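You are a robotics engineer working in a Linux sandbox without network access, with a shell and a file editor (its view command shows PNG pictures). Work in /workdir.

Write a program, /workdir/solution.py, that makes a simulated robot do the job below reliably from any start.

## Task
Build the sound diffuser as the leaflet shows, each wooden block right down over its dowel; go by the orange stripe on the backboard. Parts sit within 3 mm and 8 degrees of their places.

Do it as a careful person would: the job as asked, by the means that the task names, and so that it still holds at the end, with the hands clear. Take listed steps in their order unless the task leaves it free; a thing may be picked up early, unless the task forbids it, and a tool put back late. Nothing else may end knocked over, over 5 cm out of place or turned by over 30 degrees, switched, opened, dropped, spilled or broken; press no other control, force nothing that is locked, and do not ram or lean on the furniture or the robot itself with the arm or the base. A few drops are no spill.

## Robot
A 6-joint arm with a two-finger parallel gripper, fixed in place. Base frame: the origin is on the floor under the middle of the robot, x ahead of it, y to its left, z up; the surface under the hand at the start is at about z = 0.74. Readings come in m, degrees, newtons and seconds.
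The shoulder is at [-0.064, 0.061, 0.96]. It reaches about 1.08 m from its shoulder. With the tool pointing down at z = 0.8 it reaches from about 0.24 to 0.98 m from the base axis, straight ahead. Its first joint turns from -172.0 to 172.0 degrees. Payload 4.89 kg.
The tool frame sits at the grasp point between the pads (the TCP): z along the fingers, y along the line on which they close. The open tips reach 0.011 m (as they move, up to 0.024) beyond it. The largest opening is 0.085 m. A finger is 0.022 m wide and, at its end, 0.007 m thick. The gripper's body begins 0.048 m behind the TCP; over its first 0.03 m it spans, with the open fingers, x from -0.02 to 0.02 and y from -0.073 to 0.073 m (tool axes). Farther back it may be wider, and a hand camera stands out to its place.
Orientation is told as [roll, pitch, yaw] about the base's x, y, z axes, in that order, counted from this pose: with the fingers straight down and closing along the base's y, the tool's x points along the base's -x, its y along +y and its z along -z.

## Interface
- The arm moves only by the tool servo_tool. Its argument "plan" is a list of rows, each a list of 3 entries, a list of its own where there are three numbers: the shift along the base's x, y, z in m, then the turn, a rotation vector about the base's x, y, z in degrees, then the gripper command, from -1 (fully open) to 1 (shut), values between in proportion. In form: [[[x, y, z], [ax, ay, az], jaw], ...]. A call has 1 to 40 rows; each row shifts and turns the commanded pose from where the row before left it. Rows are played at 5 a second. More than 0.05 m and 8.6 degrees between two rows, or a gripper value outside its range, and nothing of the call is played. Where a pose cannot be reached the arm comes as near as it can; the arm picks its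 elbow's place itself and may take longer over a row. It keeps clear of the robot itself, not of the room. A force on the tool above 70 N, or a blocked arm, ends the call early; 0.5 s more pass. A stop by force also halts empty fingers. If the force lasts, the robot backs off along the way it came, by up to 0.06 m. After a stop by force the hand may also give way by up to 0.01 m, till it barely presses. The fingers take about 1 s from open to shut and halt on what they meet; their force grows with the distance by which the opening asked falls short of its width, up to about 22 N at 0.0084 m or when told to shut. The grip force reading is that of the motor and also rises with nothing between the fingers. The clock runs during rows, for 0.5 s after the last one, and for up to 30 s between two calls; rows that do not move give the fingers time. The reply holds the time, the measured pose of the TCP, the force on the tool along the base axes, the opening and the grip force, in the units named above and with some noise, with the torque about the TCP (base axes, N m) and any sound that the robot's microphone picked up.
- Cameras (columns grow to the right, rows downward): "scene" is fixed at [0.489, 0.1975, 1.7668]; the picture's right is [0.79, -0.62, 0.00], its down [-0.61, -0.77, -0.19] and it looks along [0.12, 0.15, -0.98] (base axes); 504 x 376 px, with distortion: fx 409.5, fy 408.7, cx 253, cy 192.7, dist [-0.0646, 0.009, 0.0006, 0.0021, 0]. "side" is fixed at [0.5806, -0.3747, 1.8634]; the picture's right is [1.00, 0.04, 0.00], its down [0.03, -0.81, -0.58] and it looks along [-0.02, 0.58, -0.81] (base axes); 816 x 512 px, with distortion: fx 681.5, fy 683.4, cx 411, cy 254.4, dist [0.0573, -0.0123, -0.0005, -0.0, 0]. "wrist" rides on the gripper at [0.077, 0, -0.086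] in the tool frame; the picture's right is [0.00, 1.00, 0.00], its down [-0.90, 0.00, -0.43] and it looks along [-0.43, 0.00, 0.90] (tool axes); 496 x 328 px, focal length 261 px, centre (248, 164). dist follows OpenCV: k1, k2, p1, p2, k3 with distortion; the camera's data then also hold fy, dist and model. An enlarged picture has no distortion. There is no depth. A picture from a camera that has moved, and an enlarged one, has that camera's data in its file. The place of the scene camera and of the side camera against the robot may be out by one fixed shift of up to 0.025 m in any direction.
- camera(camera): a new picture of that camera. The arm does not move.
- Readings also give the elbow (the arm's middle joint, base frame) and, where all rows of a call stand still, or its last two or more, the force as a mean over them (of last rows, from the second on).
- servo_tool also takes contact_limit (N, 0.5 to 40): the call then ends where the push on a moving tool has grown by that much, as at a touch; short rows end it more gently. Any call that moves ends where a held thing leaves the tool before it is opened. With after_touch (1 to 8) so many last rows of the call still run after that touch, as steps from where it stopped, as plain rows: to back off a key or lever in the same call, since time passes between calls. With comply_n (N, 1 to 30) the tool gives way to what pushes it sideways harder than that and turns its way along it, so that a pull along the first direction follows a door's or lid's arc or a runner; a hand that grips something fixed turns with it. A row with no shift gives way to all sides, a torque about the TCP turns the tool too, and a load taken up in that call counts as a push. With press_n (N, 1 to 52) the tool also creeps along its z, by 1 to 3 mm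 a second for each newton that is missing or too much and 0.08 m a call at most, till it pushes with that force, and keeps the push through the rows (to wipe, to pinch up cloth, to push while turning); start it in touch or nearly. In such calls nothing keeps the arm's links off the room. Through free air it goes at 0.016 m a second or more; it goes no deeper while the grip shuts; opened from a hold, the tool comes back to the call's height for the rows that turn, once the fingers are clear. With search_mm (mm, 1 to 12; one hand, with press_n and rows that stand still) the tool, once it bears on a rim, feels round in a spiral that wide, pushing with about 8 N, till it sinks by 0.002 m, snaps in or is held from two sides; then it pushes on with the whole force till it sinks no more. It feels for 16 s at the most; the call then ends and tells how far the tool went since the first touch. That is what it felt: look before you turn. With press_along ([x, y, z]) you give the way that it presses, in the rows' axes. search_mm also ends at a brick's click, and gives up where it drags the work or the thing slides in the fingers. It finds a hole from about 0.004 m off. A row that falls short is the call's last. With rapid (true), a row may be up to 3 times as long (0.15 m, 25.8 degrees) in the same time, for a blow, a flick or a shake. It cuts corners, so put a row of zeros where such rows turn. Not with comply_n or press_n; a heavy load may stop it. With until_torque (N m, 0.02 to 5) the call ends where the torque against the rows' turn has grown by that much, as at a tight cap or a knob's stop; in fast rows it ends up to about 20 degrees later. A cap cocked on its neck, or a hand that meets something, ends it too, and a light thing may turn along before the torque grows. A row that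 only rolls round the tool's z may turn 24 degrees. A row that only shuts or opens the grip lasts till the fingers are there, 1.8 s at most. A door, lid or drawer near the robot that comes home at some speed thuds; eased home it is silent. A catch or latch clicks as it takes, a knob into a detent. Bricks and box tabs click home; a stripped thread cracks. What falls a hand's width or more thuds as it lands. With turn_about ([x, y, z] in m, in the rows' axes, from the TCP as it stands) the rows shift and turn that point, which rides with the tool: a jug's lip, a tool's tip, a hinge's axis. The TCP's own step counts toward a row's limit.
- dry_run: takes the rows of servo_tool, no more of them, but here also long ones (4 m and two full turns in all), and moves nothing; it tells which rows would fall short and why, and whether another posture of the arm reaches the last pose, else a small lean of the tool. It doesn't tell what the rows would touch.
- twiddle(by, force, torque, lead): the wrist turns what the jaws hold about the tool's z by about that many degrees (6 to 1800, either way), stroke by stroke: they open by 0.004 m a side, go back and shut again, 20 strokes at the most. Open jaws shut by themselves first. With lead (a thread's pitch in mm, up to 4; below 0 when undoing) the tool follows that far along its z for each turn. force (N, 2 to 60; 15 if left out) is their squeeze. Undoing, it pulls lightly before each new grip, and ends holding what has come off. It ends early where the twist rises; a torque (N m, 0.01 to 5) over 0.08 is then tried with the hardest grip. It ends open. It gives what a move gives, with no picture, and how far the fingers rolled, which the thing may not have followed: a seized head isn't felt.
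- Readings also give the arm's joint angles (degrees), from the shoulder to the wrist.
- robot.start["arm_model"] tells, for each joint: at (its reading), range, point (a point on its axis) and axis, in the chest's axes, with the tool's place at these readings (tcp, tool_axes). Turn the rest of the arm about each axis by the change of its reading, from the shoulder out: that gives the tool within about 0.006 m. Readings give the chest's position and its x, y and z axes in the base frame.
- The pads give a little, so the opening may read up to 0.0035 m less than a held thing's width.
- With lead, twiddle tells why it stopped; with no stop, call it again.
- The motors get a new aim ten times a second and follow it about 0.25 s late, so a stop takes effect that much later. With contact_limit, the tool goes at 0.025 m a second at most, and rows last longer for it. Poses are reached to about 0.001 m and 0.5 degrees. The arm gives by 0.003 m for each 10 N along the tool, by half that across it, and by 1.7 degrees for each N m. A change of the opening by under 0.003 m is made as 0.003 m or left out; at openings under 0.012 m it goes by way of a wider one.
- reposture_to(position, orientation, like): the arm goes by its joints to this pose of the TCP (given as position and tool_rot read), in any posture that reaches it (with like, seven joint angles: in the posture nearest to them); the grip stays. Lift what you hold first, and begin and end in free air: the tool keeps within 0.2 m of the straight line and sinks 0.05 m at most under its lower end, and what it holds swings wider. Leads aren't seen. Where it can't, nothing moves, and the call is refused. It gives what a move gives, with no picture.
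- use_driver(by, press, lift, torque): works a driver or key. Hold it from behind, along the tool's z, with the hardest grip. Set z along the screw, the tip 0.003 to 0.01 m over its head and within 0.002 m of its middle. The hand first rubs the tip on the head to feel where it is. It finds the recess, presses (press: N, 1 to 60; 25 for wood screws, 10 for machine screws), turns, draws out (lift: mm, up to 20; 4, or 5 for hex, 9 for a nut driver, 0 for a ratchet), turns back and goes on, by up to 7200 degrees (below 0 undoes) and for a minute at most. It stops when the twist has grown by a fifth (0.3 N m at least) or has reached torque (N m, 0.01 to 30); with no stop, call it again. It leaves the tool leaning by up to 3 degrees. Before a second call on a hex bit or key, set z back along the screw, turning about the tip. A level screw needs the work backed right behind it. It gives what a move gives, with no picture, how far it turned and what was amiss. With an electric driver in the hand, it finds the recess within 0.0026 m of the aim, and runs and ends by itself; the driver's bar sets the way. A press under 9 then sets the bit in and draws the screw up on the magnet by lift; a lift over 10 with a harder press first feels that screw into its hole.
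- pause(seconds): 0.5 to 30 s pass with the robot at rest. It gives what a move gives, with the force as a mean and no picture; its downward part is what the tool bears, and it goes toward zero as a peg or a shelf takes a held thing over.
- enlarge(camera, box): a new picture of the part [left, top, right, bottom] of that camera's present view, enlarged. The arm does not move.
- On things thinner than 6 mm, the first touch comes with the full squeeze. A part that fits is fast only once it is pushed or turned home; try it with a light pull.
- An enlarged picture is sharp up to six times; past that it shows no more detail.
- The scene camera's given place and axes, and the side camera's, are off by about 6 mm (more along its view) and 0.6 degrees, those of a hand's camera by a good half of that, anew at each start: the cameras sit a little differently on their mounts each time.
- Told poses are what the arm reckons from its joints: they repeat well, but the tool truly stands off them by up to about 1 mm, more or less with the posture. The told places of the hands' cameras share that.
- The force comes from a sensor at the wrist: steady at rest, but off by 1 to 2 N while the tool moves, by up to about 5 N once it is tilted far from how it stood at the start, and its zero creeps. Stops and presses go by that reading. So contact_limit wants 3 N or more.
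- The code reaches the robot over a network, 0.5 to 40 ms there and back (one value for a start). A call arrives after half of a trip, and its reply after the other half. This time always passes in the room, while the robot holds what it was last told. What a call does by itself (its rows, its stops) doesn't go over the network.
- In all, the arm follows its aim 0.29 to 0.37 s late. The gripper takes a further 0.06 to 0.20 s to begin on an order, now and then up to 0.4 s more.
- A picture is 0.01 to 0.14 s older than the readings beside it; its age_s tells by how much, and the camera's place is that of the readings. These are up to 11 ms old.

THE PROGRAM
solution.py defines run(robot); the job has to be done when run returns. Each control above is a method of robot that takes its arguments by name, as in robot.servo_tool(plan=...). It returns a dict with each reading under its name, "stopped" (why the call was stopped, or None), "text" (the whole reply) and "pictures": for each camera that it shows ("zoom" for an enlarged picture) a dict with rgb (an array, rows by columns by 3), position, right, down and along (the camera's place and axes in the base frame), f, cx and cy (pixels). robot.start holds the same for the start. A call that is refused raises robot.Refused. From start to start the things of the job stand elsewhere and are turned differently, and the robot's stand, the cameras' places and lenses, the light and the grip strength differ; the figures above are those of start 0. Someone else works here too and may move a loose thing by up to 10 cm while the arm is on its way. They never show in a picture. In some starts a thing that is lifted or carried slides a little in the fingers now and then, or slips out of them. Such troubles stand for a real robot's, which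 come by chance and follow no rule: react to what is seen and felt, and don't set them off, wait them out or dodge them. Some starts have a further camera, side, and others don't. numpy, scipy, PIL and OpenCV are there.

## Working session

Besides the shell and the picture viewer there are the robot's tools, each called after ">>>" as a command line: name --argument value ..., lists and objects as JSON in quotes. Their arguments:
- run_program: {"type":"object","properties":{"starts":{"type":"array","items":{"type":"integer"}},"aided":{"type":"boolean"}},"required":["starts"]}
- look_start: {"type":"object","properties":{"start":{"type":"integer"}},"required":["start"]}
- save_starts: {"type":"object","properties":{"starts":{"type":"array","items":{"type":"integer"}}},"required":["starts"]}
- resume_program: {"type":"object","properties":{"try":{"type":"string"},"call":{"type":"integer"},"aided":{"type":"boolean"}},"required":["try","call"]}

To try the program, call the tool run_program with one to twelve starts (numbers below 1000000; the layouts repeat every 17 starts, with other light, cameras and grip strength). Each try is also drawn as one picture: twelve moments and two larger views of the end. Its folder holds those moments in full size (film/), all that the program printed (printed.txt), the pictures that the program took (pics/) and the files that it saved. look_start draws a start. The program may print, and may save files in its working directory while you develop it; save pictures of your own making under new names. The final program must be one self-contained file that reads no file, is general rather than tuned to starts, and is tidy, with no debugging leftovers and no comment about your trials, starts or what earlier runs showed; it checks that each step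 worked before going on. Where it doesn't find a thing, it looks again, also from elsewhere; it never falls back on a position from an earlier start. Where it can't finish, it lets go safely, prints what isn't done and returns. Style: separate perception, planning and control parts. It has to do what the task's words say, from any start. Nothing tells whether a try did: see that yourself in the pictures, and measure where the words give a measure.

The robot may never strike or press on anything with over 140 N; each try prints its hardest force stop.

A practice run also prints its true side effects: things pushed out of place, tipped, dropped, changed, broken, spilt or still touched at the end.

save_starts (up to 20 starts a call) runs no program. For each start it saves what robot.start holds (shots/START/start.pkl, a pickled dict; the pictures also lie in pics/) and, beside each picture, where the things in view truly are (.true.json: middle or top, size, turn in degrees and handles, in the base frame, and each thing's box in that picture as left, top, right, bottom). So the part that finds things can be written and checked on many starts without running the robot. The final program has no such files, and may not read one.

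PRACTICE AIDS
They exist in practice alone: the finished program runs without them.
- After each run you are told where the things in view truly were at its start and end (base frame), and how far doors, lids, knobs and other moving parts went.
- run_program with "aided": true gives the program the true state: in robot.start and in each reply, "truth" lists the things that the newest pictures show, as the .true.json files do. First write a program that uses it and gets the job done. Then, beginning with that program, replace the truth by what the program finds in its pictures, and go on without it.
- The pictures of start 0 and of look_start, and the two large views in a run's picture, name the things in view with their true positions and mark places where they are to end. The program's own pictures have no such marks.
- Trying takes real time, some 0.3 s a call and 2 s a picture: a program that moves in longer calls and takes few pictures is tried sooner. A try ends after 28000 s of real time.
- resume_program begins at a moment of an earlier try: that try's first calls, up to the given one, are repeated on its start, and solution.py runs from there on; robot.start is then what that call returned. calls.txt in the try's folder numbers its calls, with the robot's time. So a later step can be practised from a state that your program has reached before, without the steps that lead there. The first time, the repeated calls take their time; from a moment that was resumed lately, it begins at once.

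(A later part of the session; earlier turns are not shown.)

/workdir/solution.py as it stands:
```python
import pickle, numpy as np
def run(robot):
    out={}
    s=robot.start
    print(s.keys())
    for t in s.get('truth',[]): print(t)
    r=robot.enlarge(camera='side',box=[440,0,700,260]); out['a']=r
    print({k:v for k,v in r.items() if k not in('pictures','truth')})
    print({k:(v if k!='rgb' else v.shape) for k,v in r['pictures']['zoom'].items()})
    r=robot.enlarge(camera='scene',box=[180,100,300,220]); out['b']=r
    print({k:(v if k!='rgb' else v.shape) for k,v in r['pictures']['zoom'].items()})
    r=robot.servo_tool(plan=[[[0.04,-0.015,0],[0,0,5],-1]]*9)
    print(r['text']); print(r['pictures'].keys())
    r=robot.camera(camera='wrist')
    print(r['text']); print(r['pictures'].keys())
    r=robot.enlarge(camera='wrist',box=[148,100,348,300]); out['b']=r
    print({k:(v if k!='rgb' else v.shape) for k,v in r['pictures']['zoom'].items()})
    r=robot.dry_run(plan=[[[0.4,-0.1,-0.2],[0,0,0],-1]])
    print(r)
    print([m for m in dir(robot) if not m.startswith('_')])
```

>>> run_program --starts '[0]' --aided true

```text
start 0: the program ran to its end; ended at 3 s after 6 calls; force stops 0; side effects: none; picture: runs/002_start0/film.png
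truly, at the start (base frame, m): diffuser backboard middle [0.621, 0.412, 0.766], turned -44.0 degrees; diffuser block middle [0.458, 0.437, 0.763], turned 134.0 degrees; diffuser block middle [0.719, 0.16, 0.763], turned -34.0 degrees; diffuser block middle [0.783, 0.14, 0.763], turned -43.0 degrees; diffuser block middle [0.358, 0.563, 0.776], turned 61.0 degrees; diffuser block middle [0.368, 0.459, 0.761], turned -179.0 degrees; diffuser block middle [0.649, 0.215, 0.776], turned 84.0 degrees; diffuser block middle [0.558, 0.574, 0.776], turned -83.0 degrees; diffuser block middle [0.746, 0.224, 0.776], turned 128.0 degrees; diffuser block middle [0.848, 0.232, 0.788], turned 94.0 degrees; diffuser block middle [0.422, 0.63, 0.788], turned 43.0 degrees; diffuser block middle [0.465, 0.578, 0.788], turned -46.0 degrees; diffuser block middle [0.735, 0.314, 0.788], turned -46.0 degrees; diffuser block middle [0.853, 0.323, 0.801], turned -42.0 degrees; diffuser block middle [0.895, 0.278, 0.801], turned -33.0 degrees; diffuser block middle [0.472, 0.697, 0.801], turned -43.0 degrees
truly, at the end (base frame, m): diffuser backboard middle [0.621, 0.412, 0.766], turned -44.0 degrees; diffuser block middle [0.458, 0.437, 0.763], turned 134.0 degrees; diffuser block middle [0.719, 0.16, 0.763], turned -34.0 degrees; diffuser block middle [0.783, 0.14, 0.763], turned -43.0 degrees; diffuser block middle [0.358, 0.563, 0.776], turned 61.0 degrees; diffuser block middle [0.368, 0.459, 0.761], turned -179.0 degrees; diffuser block middle [0.649, 0.215, 0.776], turned 84.0 degrees; diffuser block middle [0.558, 0.574, 0.776], turned -83.0 degrees; diffuser block middle [0.746, 0.224, 0.776], turned 128.0 degrees; diffuser block middle [0.848, 0.232, 0.788], turned 94.0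 degrees; diffuser block middle [0.422, 0.63, 0.788], turned 43.0 degrees; diffuser block middle [0.465, 0.578, 0.788], turned -46.0 degrees; diffuser block middle [0.735, 0.314, 0.788], turned -46.0 degrees; diffuser block middle [0.853, 0.323, 0.801], turned -42.0 degrees; diffuser block middle [0.895, 0.278, 0.801], turned -33.0 degrees; diffuser block middle [0.472, 0.697, 0.801], turned -43.0 degrees
aches the last pose from here; it does with the tool turned by [21.0, -21.0, 0.0] degrees about the base axes)', 'truth': [{'name': 'diffuser backboard', 'centre': [0.621, 0.412, 0.766], 'size': [0.184, 0.192, 0.03], 'yaw': -44.0, 'tilt': 0, 'foot_top_z': [0.751, 0.781]}, {'name': 'diffuser block', 'centre': [0.458, 0.437, 0.763], 'size': [0.038, 0.038, 0.025], 'yaw': 134.0, 'tilt': 0, 'foot_top_z': [0.751, 0.776]}, {'name': 'diffuser block', 'centre': [0.719, 0.16, 0.763], 'size': [0.038, 0.038, 0.025], 'yaw': -34.0, 'tilt': 0, 'foot_top_z': [0.751, 0.776]}, {'name': 'diffuser block', 'centre': [0.783, 0.14, 0.763], 'size': [0.038, 0.038, 0.025], 'yaw': -43.0, 'tilt': 0, 'foot_top_z': [0.751, 0.776]}, {'name': 'diffuser block', 'centre': [0.358, 0.563, 0.776], 'size': [0.038, 0.038, 0.05], 'yaw': 61.0, 'tilt': 0, 'foot_top_z': [0.751, 0.801]}, {'name': 'diffuser block', 'centre': [0.368, 0.459, 0.761], 'size': [0.038, 0.038, 0.025], 'yaw': -179.0, 'tilt': 21, 'foot_top_z': [0.74, 0.783]}, {'name': 'diffuser block', 'centre': [0.649, 0.215, 0.776], 'size': [0.038, 0.038, 0.05], 'yaw': 84.0, 'tilt': 0, 'foot_top_z': [0.751, 0.801]}, {'name': 'diffuser block', 'centre': [0.558, 0.574, 0.776], 'size': [0.038, 0.038, 0.05], 'yaw': -83.0, 'tilt': 0, 'foot_top_z': [0.751, 0.801]}, {'name': 'diffuser block', 'centre': [0.746, 0.224, 0.776], 'size': [0.038, 0.038, 0.05], 'yaw':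 128.0, 'tilt': 0, 'foot_top_z': [0.751, 0.801]}, {'name': 'diffuser block', 'centre': [0.848, 0.232, 0.788], 'size': [0.038, 0.038, 0.075], 'yaw': 94.0, 'tilt': 0, 'foot_top_z': [0.751, 0.826]}, {'name': 'diffuser block', 'centre': [0.422, 0.63, 0.788], 'size': [0.038, 0.038, 0.075], 'yaw': 43.0, 'tilt': 0, 'foot_top_z': [0.751, 0.826]}, {'name': 'diffuser block', 'centre': [0.465, 0.578, 0.788], 'size': [0.038, 0.038, 0.075], 'yaw': -46.0, 'tilt': 0, 'foot_top_z': [0.751, 0.826]}, {'name': 'diffuser block', 'centre': [0.735, 0.314, 0.788], 'size': [0.038, 0.038, 0.075], 'yaw': -46.0, 'tilt': 0, 'foot_top_z': [0.751, 0.826]}, {'name': 'diffuser block', 'centre': [0.853, 0.323, 0.801], 'size': [0.038, 0.038, 0.1], 'yaw': -42.0, 'tilt': 0, 'foot_top_z': [0.751, 0.851]}, {'name': 'diffuser block', 'centre': [0.895, 0.278, 0.801], 'size': [0.038, 0.038, 0.1], 'yaw': -33.0, 'tilt': 0, 'foot_top_z': [0.751, 0.851]}, {'name': 'diffuser block', 'centre': [0.472, 0.697, 0.801], 'size': [0.038, 0.038, 0.1], 'yaw': -43.0, 'tilt': 0, 'foot_top_z': [0.751, 0.851]}], 'pictures': {}}
['Refused', 'start']
```

```bash
cd /workdir; ls -R runs | head -60; grep -v "^{'name'" runs/002_start0/printed.txt | cut -c1-900; cat runs/002_start0/calls.txt
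```

```text
runs:
002_start0

runs/002_start0:
calls.txt
film
film.png
pics
printed.txt
solution.py

runs/002_start0/film:
00_0s.png
01_0s.png
02_0s.png
03_0s.png
04_0s.png
05_0s.png
06_3s.png
07_3s.png
08_3s.png
09_3s.png
10_3s.png
11_3s.png

runs/002_start0/pics:
000_scene.json
000_scene.png
000_side.json
000_side.png
000_wrist.json
000_wrist.png
001_zoom.json
001_zoom.png
002_zoom.json
002_zoom.png
004_wrist.json
004_wrist.png
005_zoom.json
005_zoom.png
dict_keys(['stopped', 'text', 'time', 'position', 'tool_rot', 'contact_force', 'torque', 'width', 'grasp_force', 'joint angles', 'elbow', 'chest position', 'chest axes', 'truth', 'pictures', 'arm_model'])
{'stopped': None, 'text': '1.98 times; it has an f, cx and cy of its own', '1.98 times; it has an f, cx and cy of its own': ''}
{'position': array([ 0.5806, -0.3747,  1.8634]), 'right': array([0.9991, 0.0427, 0.    ]), 'down': array([ 0.0348, -0.8139, -0.58  ]), 'along': array([-0.0248,  0.5795, -0.8146]), 'f': 1351.6, 'cx': 95.5, 'cy': 498.9, 'age_s': 0.108, 'rgb': (510, 816, 3)}
{'position': array([0.489 , 0.1975, 1.7668]), 'right': array([ 0.7871, -0.6168,  0.    ]), 'down': array([-0.6053, -0.7724, -0.1923]), 'along': array([ 0.1186,  0.1513, -0.9813]), 'f': 1274.9, 'cx': 293.0, 'cy': 291.0, 'age_s': 0.114, 'rgb': (376, 504, 3)}
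time: 2.6
position: [0.5321, 0.3959, 1.0736]
tool_rot: [-0.1, 0.0, 44.9]
contact_force: [0.0, 0.1, 0.1]
torque: [-0.05, -0.02, 0.0]
width: 0.0851
grasp_force: 0.1
joint angles: [27.5, 15.4, 0.0, 82.5, 97.9, 90.1, -17.5]
elbow: [0.1571, 0.0579, 1.3698]
joints allow a turn about the tool's z of: [190.0, -150.0]
chest position: [0.0003, 0.0002, 0.96]
chest axes: [[1.0, -0.0001, 0.0], [0.0001, 1.0, 0.0], [0.0, 0.0, 1.0]]
dict_keys([])
taken
dict_keys(['wrist'])
{'position': array([0.4776, 0.3414, 1.1597]), 'right': array([-7.075e-01,  7.067e-01, -2.000e-04]), 'down': array([0.6381, 0.6389, 0.4296]), 'along': array([ 0.3037,  0.3037, -0.903 ]), 'f': 427.3, 'cx': 248.0, 'cy': 105.0, 'age_s': 0.127, 'rgb': (328, 496, 3)}
{'stopped': None, 'text': 'would fall short: row 1 (row 1: joint 3 at its end (1 is at the shoulder); short by 0.011 m and 0.0 degrees; no clear posture reaches the last pose from here; it does with the tool turned by [21.0, -21.0, 0.0] degrees about the base axes)', 'would fall short': 'row 1 (row 1: joint 3 at its end (1 is at the shoulder); short by 0.011 m and 0.0 degrees; no clear posture reaches the last pose from here; it does with the tool turned by [21.0, -21.0, 0.0] degrees about the base axes)', 'truth': [{'name': 'diffuser backboard', 'centre': [0.621, 0.412, 0.766], 'size': [0.184, 0.192, 0.03], 'yaw': -44.0, 'tilt': 0, 'foot_top_z': [0.751, 0.781]}, {'name': 'diffuser block', 'centre': [0.458, 0.437, 0.763], 'size': [0.038, 0.038, 0.025], 'yaw': 134.0, 'tilt': 0, 'foot_top_z': [0.751, 0.776]}, {'name': 'diffuser block', 'centre': [0.719, 0.16, 0.763], 'size': [0.038, 0.038,
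['Refused', 'start']
1 0.1 s enlarge
2 0.1 s enlarge
3 2.6 s servo_tool
4 2.6 s camera
5 2.6 s enlarge
6 2.7 s dry_run
```

View /workdir/runs/002_start0/pics/001_zoom.png

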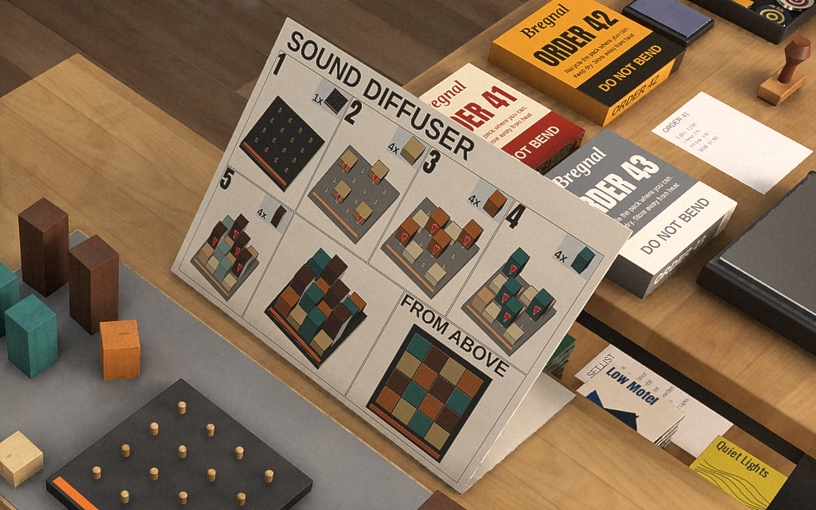

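View /workdir/runs/002_start0/pics/004_wrist.png

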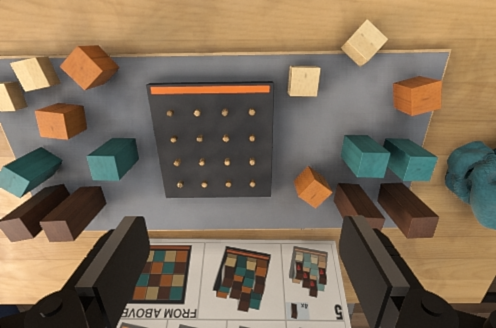

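View /workdir/runs/002_start0/film.png

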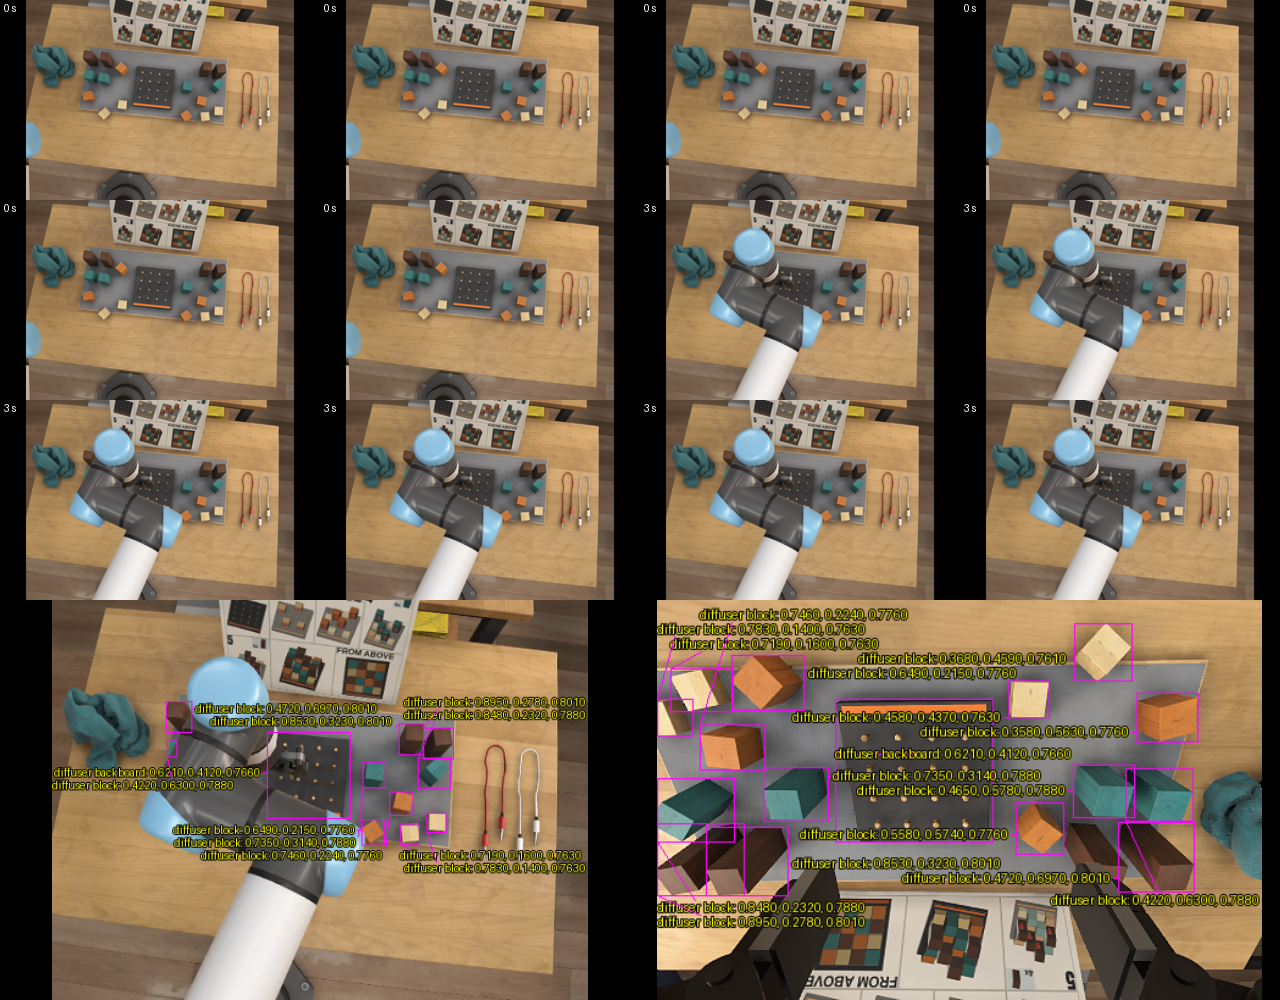

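```bash
cd /workdir; python3 - <<'E'
import json,numpy as np
for i in range(17):
    T={}
    for c in('scene','side','wrist'):
        for x in json.load(open(f'shots/{i}/pics/000_{c}.true.json'))['things']:
            T[tuple(x['centre'])]=x
    b=[x for x in T.values() if 'board' in x['name']][0]
    bl=[x for x in T.values() if 'block' in x['name']]
    C=np.array([x['centre'][:2] for x in bl])
    D=np.linalg.norm(C[:,None]-C[None],axis=2)+np.eye(len(C))
    r=np.linalg.norm(C-[0.06,0],axis=1)
    print(i,len(bl),'minsep',D.min().round(3),'maxr',np.sort(r)[-3:].round(3),'minr',r.min().round(2),[ (x['size'][2],x['tilt'],x['foot_top_z']) for x in bl if x['tilt']])
E
python3 -c "import torch" ; python3 -c "import mujoco"; pip list 2>/dev/null | head -50; free -g
cat > base.py <<'E'
import numpy as np, cv2, pickle
from scipy.spatial.transform import Rotation as Rot
HOME=np.diag([-1.,1.,-1.])
def rot_of(rpy): return Rot.from_euler('xyz',rpy,degrees=True).as_matrix()@HOME
def tool(yaw,pitch=0,roll=0): return Rot.from_euler('ZYX',[yaw,pitch,roll],degrees=True).as_matrix()@HOME
def jaw(w): return float(np.clip(1-2*w/0.085,-1,1))
class Arm:
    def __init__(s,robot):
        s.r=robot; s.j=-1; s.take(robot.start); s.log=[]
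    def take(s,r):
        s.last=r; s.p=np.array(r['position']); s.R=rot_of(r['tool_rot']); return r
    def rows(s,p,R,step=0.04,turn=8):
        d=np.array(p)-s.p; rv=Rot.from_matrix(R@s.R.T).as_rotvec(degrees=True)
        n=int(max(1,np.ceil(np.linalg.norm(d)/step),np.ceil(np.linalg.norm(rv)/turn)))
        return [[(d/n).tolist(),(rv/n).tolist(),s.j]]*n
    def go(s,p,R=None,step=0.04,settle=2,**k):
        R=s.R if R is None else R
        rows=s.rows(p,R,step)+[[[0,0,0],[0,0,0],s.j]]*settle
        while rows:
            r=s.take(s.r.servo_tool(plan=rows[:40],**k)); rows=rows[40:]
        print('go',np.round(p,4),'->',r['position'],r['tool_rot'],r['contact_force'],r['torque'],r['width'],r['grasp_force'],r['stopped'],'t',r['time'])
        return r
    def grip(s,j,n=2):
        s.j=j; r=s.take(s.r.servo_tool(plan=[[[0,0,0],[0,0,0],j]]*n)); print('grip',j,r['width'],r['grasp_force'],r['contact_force'],r['position'],r['time']); return r
    def pic(s,cam='wrist',box=None,tag=''):
        r=s.r.camera(camera=cam) if box is None else s.r.enlarge(camera=cam,box=[int(v) for v in box])
        p=dict(r['pictures'][cam if box is None else 'zoom'])
        s.log.append(dict(pic=p,cam=cam,box=box,tag=tag,p=s.p,R=s.R,truth=r.get('truth'),width=s.last['width']))
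        return p
    def save(s): pickle.dump(s.log,open('log.pkl','wb'))
def project(c,X):
    A=np.array([c['right'],c['down'],c['along']]); q=(np.array(X)-c['position'])@A.T
    return np.stack([q[...,0]/q[...,2]*c['f']+c['cx'],q[...,1]/q[...,2]*c.get('fy',c['f'])+c['cy']],-1)
def around(c,X,half):
    u=project(c,X); return [u[0]-half*1.5,u[1]-half,u[0]+half*1.5,u[1]+half]
E
cat base.py - > solution.py <<'E'
def run(robot):
    a=Arm(robot); T=robot.start['truth']; P=robot.start['pictures']
    B=np.array([t for t in T if 'board' in t['name']][0]['centre'])
    L=[t for t in T if t['tilt']==90][0]; print(L); c=np.array(L['centre'])
    a.pic('side',around(P['side'],c,40))
    a.go([*(B[:2]-0.02),1.0],tool(45))
    a.go([*(B[:2]-0.02),0.92],tool(45))
    w=a.pic(); a.pic(box=around(w,B,110),tag='board'); a.pic(box=around(w,B,28),tag='dowel')
    for j in(-1,-0.3,0.1):
        a.go([0.5,0.25,0.95],tool(45+20,0)); a.grip(j)
        a.pic('side',around(P['side'],a.p+[0,0,0.06],80))
    a.go([0.5,0.25,0.95],tool(-30,0))
    a.pic('side',around(P['side'],a.p+[0,0,0.06],80))
    a.grip(-1)
    for yaw in(0,90,180):
        a.go(c+[0,0,0.14],tool(yaw,0)); w=a.pic(); a.pic(box=around(w,c,55))
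    a.go([*(B[:2]),1.0],tool(45,0))
    a.go([*(B[:2]+0.03),0.98],tool(45,-25))
    w=a.pic(); a.pic(box=[100,40,400,240])
    a.save()
E
```

```text
0 15 minsep 0.062 maxr [0.821 0.856 0.88 ] minr 0.55 [(0.025, 21, [0.74, 0.783])]
1 15 minsep 0.066 maxr [0.797 0.832 0.896] minr 0.49 [(0.025, 19, [0.74, 0.781])]
2 15 minsep 0.067 maxr [0.926 0.952 0.96 ] minr 0.66 [(0.025, 23, [0.74, 0.783])]
3 15 minsep 0.063 maxr [0.886 0.941 0.949] minr 0.66 [(0.05, 90, [0.74, 0.778])]
4 15 minsep 0.062 maxr [0.844 0.888 0.891] minr 0.61 [(0.025, 26, [0.74, 0.78])]
5 15 minsep 0.061 maxr [0.838 0.838 0.868] minr 0.57 [(0.025, 20, [0.74, 0.778]), (0.025, 19, [0.74, 0.781])]
6 15 minsep 0.063 maxr [0.861 0.888 0.927] minr 0.6 [(0.025, 26, [0.74, 0.781]), (0.025, 18, [0.74, 0.778])]
7 15 minsep 0.056 maxr [0.909 0.949 0.962] minr 0.68 [(0.05, 90, [0.74, 0.778])]
8 15 minsep 0.071 maxr [0.87  0.893 0.895] minr 0.63 []
9 15 minsep 0.059 maxr [0.861 0.903 0.934] minr 0.63 []
10 15 minsep 0.059 maxr [0.813 0.831 0.862] minr 0.61 []
11 15 minsep 0.06 maxr [0.774 0.774 0.803] minr 0.5 [(0.025, 29, [0.74, 0.78])]
12 15 minsep 0.062 maxr [0.891 0.927 0.95 ] minr 0.67 []
13 15 minsep 0.076 maxr [0.9   0.933 1.001] minr 0.67 [(0.025, 20, [0.74, 0.777])]
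14 15 minsep 0.057 maxr [0.838 0.854 0.868] minr 0.56 [(0.025, 21, [0.74, 0.783])]
15 15 minsep 0.06 maxr [0.896 0.941 0.947] minr 0.71 []
16 15 minsep 0.057 maxr [0.778 0.798 0.802] minr 0.59 []
               total        used        free      shared  buff/cache   available
Mem:               3           0           3           0           0           3
Swap:              0           0           0Traceback (most recent call last):
  File "<string>", line 1, in <module>
    import torch
ModuleNotFoundError: No module named 'torch'
```

>>> run_program --starts '[3]' --aided true

```text
start 3: the program ran to its end; ended at 35 s after 31 calls; force stops 0; side effects: none; picture: runs/003_start3/film.png
truly, at the start (base frame, m): diffuser backboard middle [0.693, 0.482, 0.766], turned -45.0 degrees; diffuser block middle [0.507, 0.496, 0.763], turned 179.0 degrees; diffuser block middle [0.788, 0.224, 0.763], turned -65.0 degrees; diffuser block middle [0.831, 0.176, 0.763], turned -69.0 degrees; diffuser block middle [0.42, 0.641, 0.776], turned -42.0 degrees; diffuser block middle [0.439, 0.565, 0.763], turned -69.0 degrees; diffuser block middle [0.677, 0.243, 0.759], turned 32.0 degrees; diffuser block middle [0.564, 0.591, 0.776], turned 177.0 degrees; diffuser block middle [0.811, 0.326, 0.776], turned 67.0 degrees; diffuser block middle [0.848, 0.255, 0.788], turned -150.0 degrees; diffuser block middle [0.473, 0.709, 0.788], turned 166.0 degrees; diffuser block middle [0.539, 0.649, 0.788], turned -47.0 degrees; diffuser block middle [0.828, 0.418, 0.788], turned 63.0 degrees; diffuser block middle [0.925, 0.391, 0.801], turned -43.0 degrees; diffuser block middle [0.942, 0.328, 0.801], turned -129.0 degrees; diffuser block middle [0.509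, 0.764, 0.801], turned 35.0 degrees
truly, at the end (base frame, m): diffuser backboard middle [0.693, 0.482, 0.766], turned -45.0 degrees; diffuser block middle [0.507, 0.496, 0.763], turned 179.0 degrees; diffuser block middle [0.788, 0.224, 0.763], turned -65.0 degrees; diffuser block middle [0.831, 0.176, 0.763], turned -69.0 degrees; diffuser block middle [0.42, 0.641, 0.776], turned -42.0 degrees; diffuser block middle [0.439, 0.565, 0.763], turned -69.0 degrees; diffuser block middle [0.677, 0.243, 0.759], turned 32.0 degrees; diffuser block middle [0.564, 0.591, 0.776], turned 177.0 degrees; diffuser block middle [0.811, 0.326, 0.776], turned 67.0 degrees; diffuser block middle [0.848, 0.255, 0.788], turned -150.0 degrees; diffuser block middle [0.473, 0.709, 0.788], turned 166.0 degrees; diffuser block middle [0.539, 0.649, 0.788], turned -47.0 degrees; diffuser block middle [0.828, 0.418, 0.788], turned 63.0 degrees; diffuser block middle [0.925, 0.391, 0.801], turned -43.0 degrees; diffuser block middle [0.942, 0.328, 0.801], turned -129.0 degrees; diffuser block middle [0.509, 0.764, 0.801], turned 35.0 degrees
{'name': 'diffuser block', 'centre': [0.677, 0.243, 0.759], 'size': [0.038, 0.038, 0.05], 'yaw': 32.0, 'tilt': 90, 'foot_top_z': [0.74, 0.778]}
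go [0.673 0.462 1.   ] -> [0.672, 0.4626, 1.0008] [0.0, -0.2, 45.0] [0.1, -0.7, 0.4] [0.1, 0.01, 0.01] 0.0853 0.0 None t 3.9
go [0.673 0.462 0.92 ] -> [0.6733, 0.4619, 0.9201] [0.1, 0.0, 45.0] [-0.3, 0.0, 0.5] [0.0, -0.05, 0.03] 0.0853 0.0 None t 5.5
go [0.5  0.25 0.95] -> [0.4994, 0.2499, 0.9501] [-0.2, 0.2, 65.0] [0.4, -0.5, -0.2] [0.07, 0.07, -0.01] 0.0853 0.0 None t 7.9
grip -1 0.0853 0.1 [0.2, -0.6, -0.3] [0.4996, 0.25, 0.9501] 8.9
go [0.5  0.25 0.95] -> [0.5004, 0.2495, 0.95] [-0.2, 0.2, 65.0] [0.4, -0.3, 0.0] [0.05, 0.07, 0.01] 0.0853 0.0 None t 10.1
grip -0.3 0.0551 0.0 [-0.1, 0.0, 0.5] [0.5004, 0.2494, 0.9501] 11.7
go [0.5  0.25 0.95] -> [0.4995, 0.2499, 0.9502] [0.3, 0.3, 65.0] [0.2, -0.3, -0.3] [0.05, 0.04, 0.0] 0.0551 0.0 None t 12.9
grip 0.1 0.0383 0.1 [0.5, -0.4, -0.2] [0.4995, 0.2499, 0.9502] 14.3
go [0.5  0.25 0.95] -> [0.4992, 0.2499, 0.9498] [0.0, 0.1, -30.0] [0.1, 0.0, 0.7] [0.01, 0.01, 0.01] 0.0383 0.1 None t 17.7
grip -1 0.0853 0.0 [0.3, 0.3, 0.9] [0.4992, 0.2499, 0.9498] 19.6
go [0.677 0.243 0.899] -> [0.6776, 0.243, 0.8985] [-0.1, -0.2, 0.1] [-0.4, 0.1, -0.1] [-0.01, -0.07, 0.01] 0.0853 0.0 None t 21.6
go [0.677 0.243 0.899] -> [0.6777, 0.2429, 0.8986] [-0.1, 0.1, 89.9] [0.6, -0.1, 0.1] [0.02, 0.08, -0.01] 0.0853 0.1 None t 25.0
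go [0.677 0.243 0.899] -> [0.6771, 0.2431, 0.8986] [0.0, 0.1, 179.9] [0.1, 0.0, 0.5] [-0.01, 0.0, 0.02] 0.0853 0.2 None t 28.4
go [0.693 0.482 1.   ] -> [0.6922, 0.4831, 1.0004] [-0.1, -0.3, 44.9] [-0.1, -0.6, -0.4] [0.08, -0.03, 0.0] 0.0853 0.1 None t 32.8
go [0.723 0.512 0.98 ] -> [0.7224, 0.5114, 0.9801] [0.0, -24.7, 44.9] [0.6, 0.3, 0.6] [0.0, 0.08, -0.01] 0.0853 0.1 None t 34.6
```

```bash
cd /workdir; cat > mont.py <<'E'
import sys,pickle,numpy as np
from PIL import Image,ImageDraw
def montage(ims,out,cols=3,w=496,h=328,labels=None):
    rows=(len(ims)+cols-1)//cols
    M=Image.new('RGB',(cols*w,rows*h))
    for k,a in enumerate(ims):
        im=Image.fromarray(np.ascontiguousarray(a)) if isinstance(a,np.ndarray) else a.convert('RGB')
        s=min(w/im.width,h/im.height); im=im.resize((int(im.width*s),int(im.height*s)),Image.LANCZOS)
        ImageDraw.Draw(im).text((4,4),str(labels[k] if labels else k),fill=(255,255,0))
        M.paste(im,((k%cols)*w,(k//cols)*h))
    M.save(out)
if __name__=='__main__':
    L=pickle.load(open(sys.argv[1]+'/log.pkl','rb'))
    idx=[int(x) for x in sys.argv[2].split(',')] if len(sys.argv)>2 else range(len(L))
    montage([L[i]['pic']['rgb'] for i in idx],'v/m.png',cols=int(sys.argv[3]) if len(sys.argv)>3 else 3,labels=list(idx))
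E
ls runs/003_start3; python3 mont.py runs/003_start3 0,2,3,4,5,6,7,9,11,13,14,15
```

```text
calls.txt
film
film.png
log.pkl
pics
printed.txt
solution.py
```

View /workdir/v/m.png

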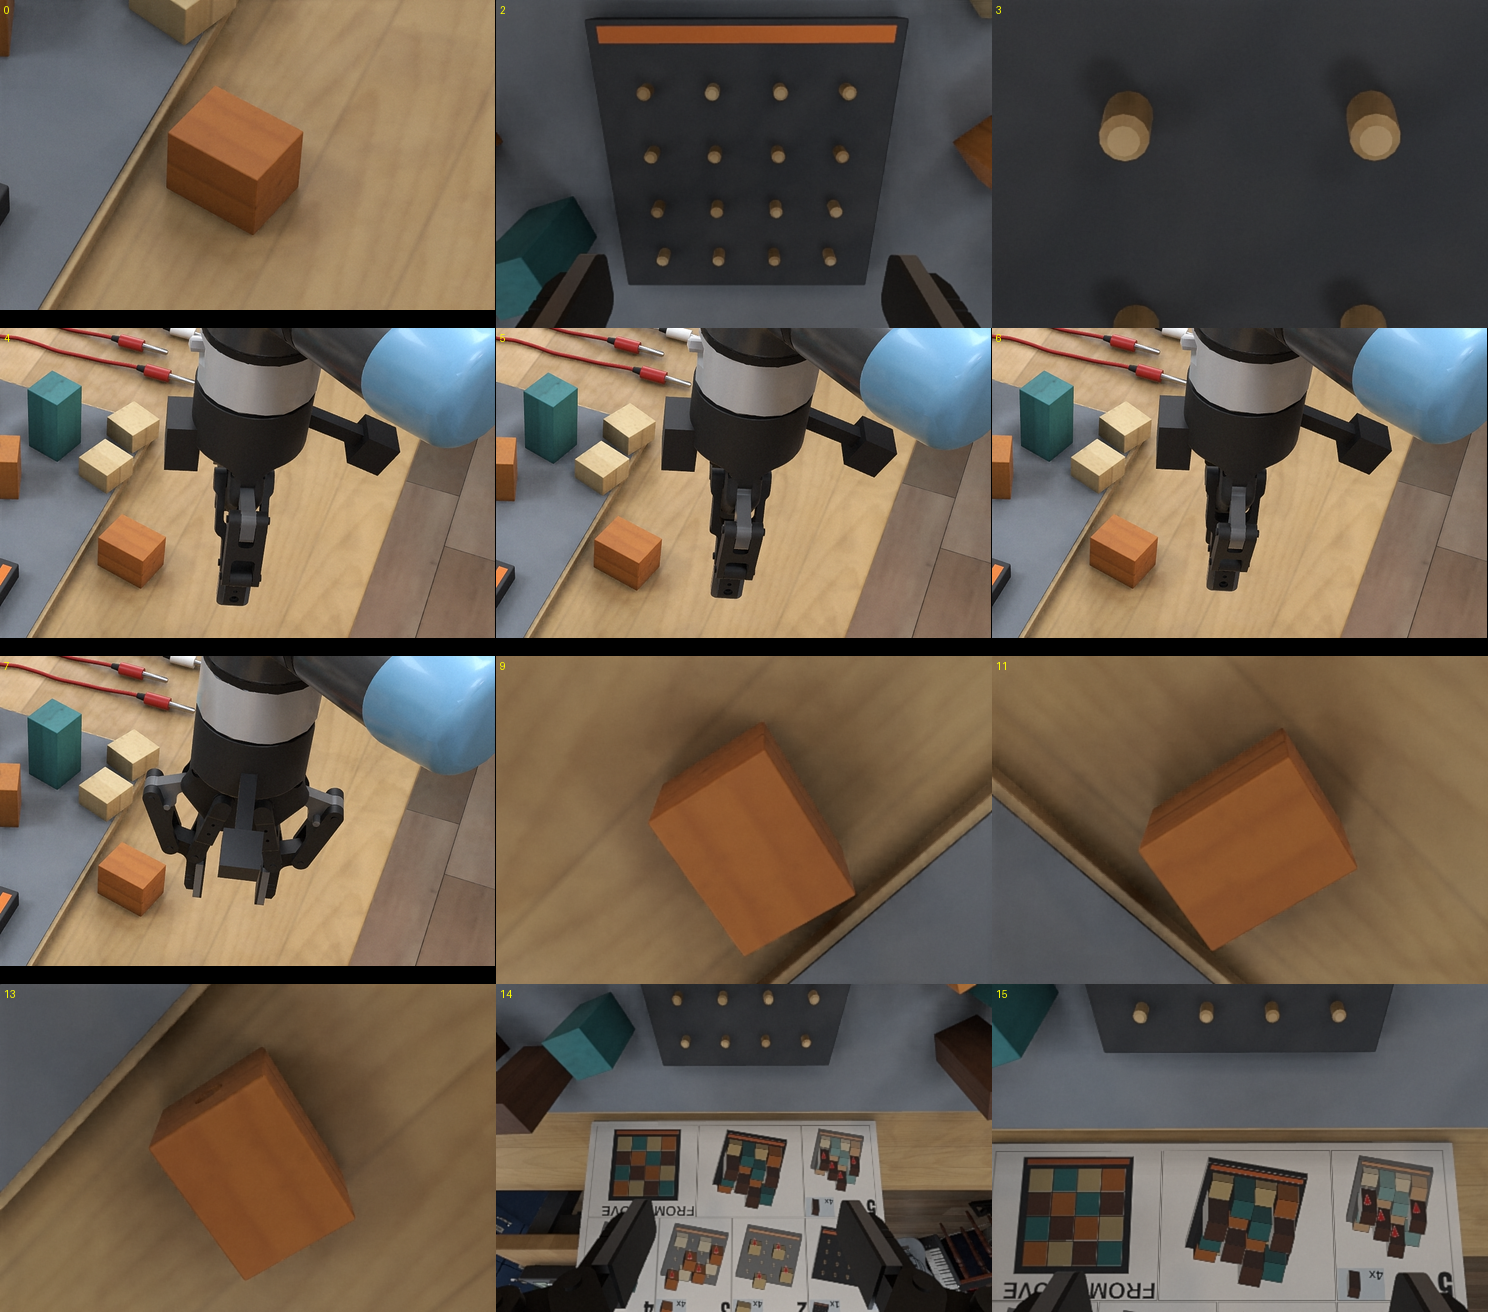

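```bash
cd /workdir; python3 - <<'E'
from base import *
L=pickle.load(open('runs/003_start3/log.pkl','rb'))
c=L[2]['pic']
def back(c,u,z):
    d=c['along']+c['right']*(u[0]-c['cx'])/c['f']+c['down']*(u[1]-c['cy'])/c['f']
    return c['position']+d*(z-c['position'][2])/d[2]
B=np.array([0.693,0.482]); th=np.radians(-45); R=np.array([[np.cos(th),-np.sin(th)],[np.sin(th),np.cos(th)]])
def loc(u,z): return np.round((back(c,u,z)[:2]-B)@R*1000,1)
im=c['rgb'].astype(float)
m=((im[...,0]>140)&(im[...,2]>75)&(im[...,0]-im[...,2]>30)).astype(np.uint8)
n,lab,st,ce=cv2.connectedComponentsWithStats(m)
for k in range(1,n):
    if 10<st[k,4]<300: print(ce[k].round(1),st[k,4],loc(ce[k]+.5,0.781))
for z in(0.763,0.766,0.769):
  print(z,[loc(u,z).tolist() for u in [(89.5,19),(412,19),(369.5,284.5),(133,284.5)]],[loc(u,z).tolist() for u in [(100,25.5),(401.5,25.5),(399,43),(103,43)]])
for l in L: print(np.round((l['pic']['position']-l['p'])@l['R'],4), l['pic']['f'],l['pic']['cx'],l['pic']['cy'],l['box'] and np.round(l['box']))
E
cat base.py - > solution.py <<'E'
def run(robot):
    a=Arm(robot); T=robot.start['truth']; P=robot.start['pictures']
    Bt=[t for t in T if 'board' in t['name']][0]; B=np.array(Bt['centre'])
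    # orthogonal views of the hand
    p=np.array([0.5,0.25,1.0]); d=p-P['side']['position']; d/=np.linalg.norm(d)
    z=np.array([0,0,-1.])-d*(-d[2]); z/=np.linalg.norm(z); y=np.cross(z,d)
    R1=np.array([d,y,z]).T*[-1,-1,1]
    R2=R1@Rot.from_euler('z',90,degrees=True).as_matrix()
    a.go(p+[0,0,0.05]); 
    for R,js in((R1,(-1,jaw(0.056),jaw(0.044),jaw(0.038))),(R2,(jaw(0.038),-1))):
        a.go(p,R)
        for j in js:
            a.grip(j); a.pic('side',around(P['side'],a.p-0.07*z,95),tag='hand'); a.pic()
    a.go(p,tool(45))
    blk=[t for t in T if t['size'][2]==0.025 and t['tilt']==0][0]; print(blk); c=np.array(blk['centre'])
    yaw=(blk['yaw']%90)
    a.go(c+[0,0,0.15],tool(yaw)); a.grip(jaw(0.056))
    a.go(c+[0,0,0.05],tool(yaw)); a.go([c[0],c[1],0.776-0.018+0.021],tool(yaw),step=0.01); a.pic()
    a.grip(1); w=a.pic(); a.pic(box=[148,150,348,328])
    a.go(a.p+[0,0,0.1]); a.pic(); a.pic(box=[148,150,348,328])
    th=np.radians(Bt['yaw']); R=np.array([[np.cos(th),-np.sin(th)],[np.sin(th),np.cos(th)]])
    t=B[:2]+R@[0.02,0.024]
    zs=0.766+0.025-0.018+0.021
    a.go([*t,0.88],tool(Bt['yaw']+90)); a.pic()
    a.go([*t,zs+0.025],tool(Bt['yaw']+90));a.go([*t,zs+0.025],tool(Bt['yaw']+90)); a.pic()
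    r=a.go([*t,zs-0.01],step=0.005,settle=0,contact_limit=5); print(r['text']); a.pic()
    r=a.take(robot.servo_tool(plan=[[[0,0,0],[0,0,0],1]]*5,press_n=12,search_mm=4)); print(r['text']); a.pic()
    a.grip(jaw(0.05)); a.go(a.p+[0,0,0.1]); w=a.pic(); a.pic(box=around(w,B,110))
    for t in a.log[-1]['truth']: print(t)
    a.save()
E
```

```text
[352.1  94.3] 15 [-60.5 -50.8]
0.763 [[92.6, -90.7], [-94.7, -90.8], [-96.9, 106.4], [92.4, 106.3]] [[87.1, -87.1], [-89.2, -87.3], [-89.4, -77.5], [86.9, -77.4]]
0.766 [[91.5, -90.8], [-93.6, -91.0], [-95.7, 103.8], [91.3, 103.7]] [[86.0, -87.4], [-88.1, -87.5], [-88.3, -77.9], [85.8, -77.8]]
0.769 [[90.4, -91.0], [-92.4, -91.2], [-94.4, 101.2], [90.1, 101.1]] [[85.0, -87.6], [-87.0, -87.7], [-87.2, -78.2], [84.8, -78.1]]
[ 0.5695  0.6534 -0.575 ] 3875.8 152.7 263.8 [392. 213. 512. 293.]
[ 0.0771 -0.0005 -0.0862] 260.6 248.0 164.0 None
[ 0.0771 -0.0005 -0.0862] 388.5 248.0 177.4 [ 83.  45. 413. 265.]
[ 0.0771 -0.0005 -0.0862] 1526.2 248.0 216.7 [206. 127. 290. 183.]
[-0.0816  0.5854 -0.6279] 1940.8 99.7 367.5 [388. 139. 628. 299.]
[-0.0873  0.5875 -0.6262] 1939.8 99.9 370.7 [389. 139. 629. 299.]
[-0.0807  0.5908 -0.6228] 1940.8 99.7 367.5 [388. 139. 628. 299.]
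[ 0.5934  0.0326 -0.6249] 1940.8 99.7 367.5 [389. 140. 629. 300.]
[ 0.0768 -0.0003 -0.0863] 260.6 248.0 164.0 None
[ 0.0768 -0.0003 -0.0863] 777.0 249.5 262.4 [166.  77. 331. 187.]
[ 0.0772 -0.0002 -0.0863] 260.6 248.0 164.0 None
[ 0.0772 -0.0002 -0.0863] 777.0 246.5 256.4 [167.  79. 332. 189.]
[ 0.077   0.0003 -0.0863] 260.6 248.0 164.0 None
[ 0.077   0.0003 -0.0863] 777.0 249.5 253.5 [165.  79. 330. 189.]
[ 0.0769 -0.0004 -0.0865] 260.6 248.0 164.0 None
[ 0.0769 -0.0004 -0.0865] 427.3 244.7 203.4 [100  40 400 240]
```

```bash
cd /workdir; python3 - <<'E'
from base import *
L=pickle.load(open('runs/003_start3/log.pkl','rb'))
c=L[2]['pic']
def back(c,u,z):
    d=c['along']+c['right']*(u[0]-c['cx'])/c['f']+c['down']*(u[1]-c['cy'])/c['f']
    return c['position']+d*(z-c['position'][2])/d[2]
B=np.array([0.693,0.482]); th=np.radians(-45); R=np.array([[np.cos(th),-np.sin(th)],[np.sin(th),np.cos(th)]])
def loc(u,z): return np.round((back(c,u,z)[:2]-B)@R*1000,1)
im=c['rgb'].astype(float)
m=((im[...,0]>115)&(im[...,2]>55)&(im[...,0]-im[...,2]>30)).astype(np.uint8)
n,lab,st,ce=cv2.connectedComponentsWithStats(m)
for k in range(1,n):
    if 10<st[k,4]<300: print(ce[k].round(1),st[k,4],loc(ce[k]+.5,0.781))
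c=L[3]['pic']
print([loc(u,0.781) for u in [(131,140),(381,140),(107,137),(157,137),(114,140),(149,140)]])
E
```

```text
[264.  26.] 41 [ -8.3 -88. ]
[296.5  26. ] 14 [-26.  -88.1]
[317.  26.] 17 [-37.1 -88.1]
[343.5  26. ] 34 [-51.5 -88.1]
[215.   93.2] 115 [ 19.5 -51.4]
[284.   92.7] 125 [-20.7 -51.7]
[352.8  92.4] 110 [-60.8 -51.9]
[282.2 156.4] 77 [-21.2 -11.6]
[217.5 157.9] 51 [ 19.4 -10.5]
[346.4 157.4] 48 [-61.6 -10.9]
[153.5 158.5] 41 [ 59.6 -10.2]
[280.5 212.6] 54 [-21.7  29.3]
[340.  211.8] 79 [-61.7  28.7]
[334.  261.2] 45 [-61.6  69.8]
[165.7 261.3] 52 [59.2 69.8]
[221.1 261.2] 46 [19.4 69.8]
[278.1 261.9] 32 [-21.5  70.4]
[array([ 19.2, -10.9]), array([-20.7, -10.9]), array([ 23.1, -11.4]), array([ 15.1, -11.4]), array([ 22. , -10.9]), array([ 16.4, -10.9])]
```

>>> run_program --starts '[3]' --aided true

```text
start 3: the program ran to its end; ended at 60 s after 46 calls; force stops 0; side effects: none; picture: runs/004_start3/film.png
truly, at the start (base frame, m): diffuser backboard middle [0.693, 0.482, 0.766], turned -45.0 degrees; diffuser block middle [0.507, 0.496, 0.763], turned 179.0 degrees; diffuser block middle [0.788, 0.224, 0.763], turned -65.0 degrees; diffuser block middle [0.831, 0.176, 0.763], turned -69.0 degrees; diffuser block middle [0.42, 0.641, 0.776], turned -42.0 degrees; diffuser block middle [0.439, 0.565, 0.763], turned -69.0 degrees; diffuser block middle [0.677, 0.243, 0.759], turned 32.0 degrees; diffuser block middle [0.564, 0.591, 0.776], turned 177.0 degrees; diffuser block middle [0.811, 0.326, 0.776], turned 67.0 degrees; diffuser block middle [0.848, 0.255, 0.788], turned -150.0 degrees; diffuser block middle [0.473, 0.709, 0.788], turned 166.0 degrees; diffuser block middle [0.539, 0.649, 0.788], turned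 -47.0 degrees; diffuser block middle [0.828, 0.418, 0.788], turned 63.0 degrees; diffuser block middle [0.925, 0.391, 0.801], turned -43.0 degrees; diffuser block middle [0.942, 0.328, 0.801], turned -129.0 degrees; diffuser block middle [0.509, 0.764, 0.801], turned 35.0 degrees
truly, at the end (base frame, m): diffuser backboard middle [0.693, 0.48, 0.766], turned -45.0 degrees; diffuser block middle [0.724, 0.482, 0.781], turned 134.0 degrees; diffuser block middle [0.788, 0.224, 0.763], turned -65.0 degrees; diffuser block middle [0.831, 0.176, 0.763], turned -69.0 degrees; diffuser block middle [0.42, 0.641, 0.776], turned -42.0 degrees; diffuser block middle [0.439, 0.565, 0.763], turned -69.0 degrees; diffuser block middle [0.677, 0.243, 0.759], turned 32.0 degrees; diffuser block middle [0.564, 0.591, 0.776], turned 177.0 degrees; diffuser block middle [0.811, 0.326, 0.776], turned 67.0 degrees; diffuser block middle [0.848, 0.255, 0.788], turned -150.0 degrees; diffuser block middle [0.473, 0.709, 0.788], turned 166.0 degrees; diffuser block middle [0.539, 0.649, 0.788], turned -47.0 degrees; diffuser block middle [0.828, 0.418, 0.788], turned 63.0 degrees; diffuser block middle [0.925, 0.391, 0.801], turned -43.0 degrees; diffuser block middle [0.942, 0.328, 0.801], turned -129.0 degrees; diffuser block middle [0.509, 0.764, 0.801], turned 35.0 degrees
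[0.6, 0.3, 0.1] [0.7238, 0.4821, 0.7969] 58.5
go [0.7238 0.4821 0.8969] -> [0.7258, 0.4773, 0.8925] [0.2, 0.1, 44.3] [0.3, 0.3, 0.6] [-0.03, 0.06, 0.0] 0.0505 0.1 None t 60.1
{'name': 'diffuser backboard', 'centre': [0.693, 0.48, 0.766], 'size': [0.184, 0.192, 0.03], 'yaw': -45.0, 'tilt': 0, 'foot_top_z': [0.751, 0.781]}
{'name': 'diffuser block', 'centre': [0.724, 0.482, 0.781], 'size': [0.038, 0.038, 0.025], 'yaw': 134.0, 'tilt': 0, 'foot_top_z': [0.769, 0.794]}
{'name': 'diffuser block', 'centre': [0.788, 0.224, 0.763], 'size': [0.038, 0.038, 0.025], 'yaw': -65.0, 'tilt': 0, 'foot_top_z': [0.751, 0.776]}
{'name': 'diffuser block', 'centre': [0.831, 0.176, 0.763], 'size': [0.038, 0.038, 0.025], 'yaw': -69.0, 'tilt': 0, 'foot_top_z': [0.751, 0.776]}
{'name': 'diffuser block', 'centre': [0.42, 0.641, 0.776], 'size': [0.038, 0.038, 0.05], 'yaw': -42.0, 'tilt': 0, 'foot_top_z': [0.751, 0.801]}
{'name': 'diffuser block', 'centre': [0.439, 0.565, 0.763], 'size': [0.038, 0.038, 0.025], 'yaw': -69.0, 'tilt': 0, 'foot_top_z': [0.751, 0.776]}
{'name': 'diffuser block', 'centre': [0.677, 0.243, 0.759], 'size': [0.038, 0.038, 0.05], 'yaw': 32.0, 'tilt': 90, 'foot_top_z': [0.74, 0.778]}
{'name': 'diffuser block', 'centre': [0.564, 0.591, 0.776], 'size': [0.038, 0.038, 0.05], 'yaw': 177.0, 'tilt': 0, 'foot_top_z': [0.751, 0.801]}
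{'name': 'diffuser block', 'centre': [0.811, 0.326, 0.776], 'size': [0.038, 0.038, 0.05], 'yaw': 67.0, 'tilt': 0, 'foot_top_z': [0.751, 0.801]}
{'name': 'diffuser block', 'centre': [0.848, 0.255, 0.788], 'size': [0.038, 0.038, 0.075], 'yaw': -150.0, 'tilt': 0, 'foot_top_z': [0.751, 0.826]}
{'name': 'diffuser block', 'centre': [0.473, 0.709, 0.788], 'size': [0.038, 0.038, 0.075], 'yaw': 166.0, 'tilt': 0, 'foot_top_z': [0.751, 0.826]}
{'name': 'diffuser block', 'centre': [0.539, 0.649, 0.788], 'size': [0.038, 0.038, 0.075], 'yaw': -47.0, 'tilt': 0, 'foot_top_z': [0.751, 0.826]}
{'name': 'diffuser block', 'centre': [0.828, 0.418, 0.788], 'size': [0.038, 0.038, 0.075], 'yaw': 63.0, 'tilt': 0, 'foot_top_z': [0.751, 0.826]}
{'name': 'diffuser block', 'centre': [0.925, 0.391, 0.801], 'size': [0.038, 0.038, 0.1], 'yaw': -43.0, 'tilt': 0, 'foot_top_z': [0.751, 0.851]}
{'name': 'diffuser block', 'centre': [0.942, 0.328, 0.801], 'size': [0.038, 0.038, 0.1], 'yaw': -129.0, 'tilt': 0, 'foot_top_z': [0.751, 0.851]}
{'name': 'diffuser block', 'centre': [0.509, 0.764, 0.801], 'size': [0.038, 0.038, 0.1], 'yaw': 35.0, 'tilt': 0, 'foot_top_z': [0.751, 0.851]}
```

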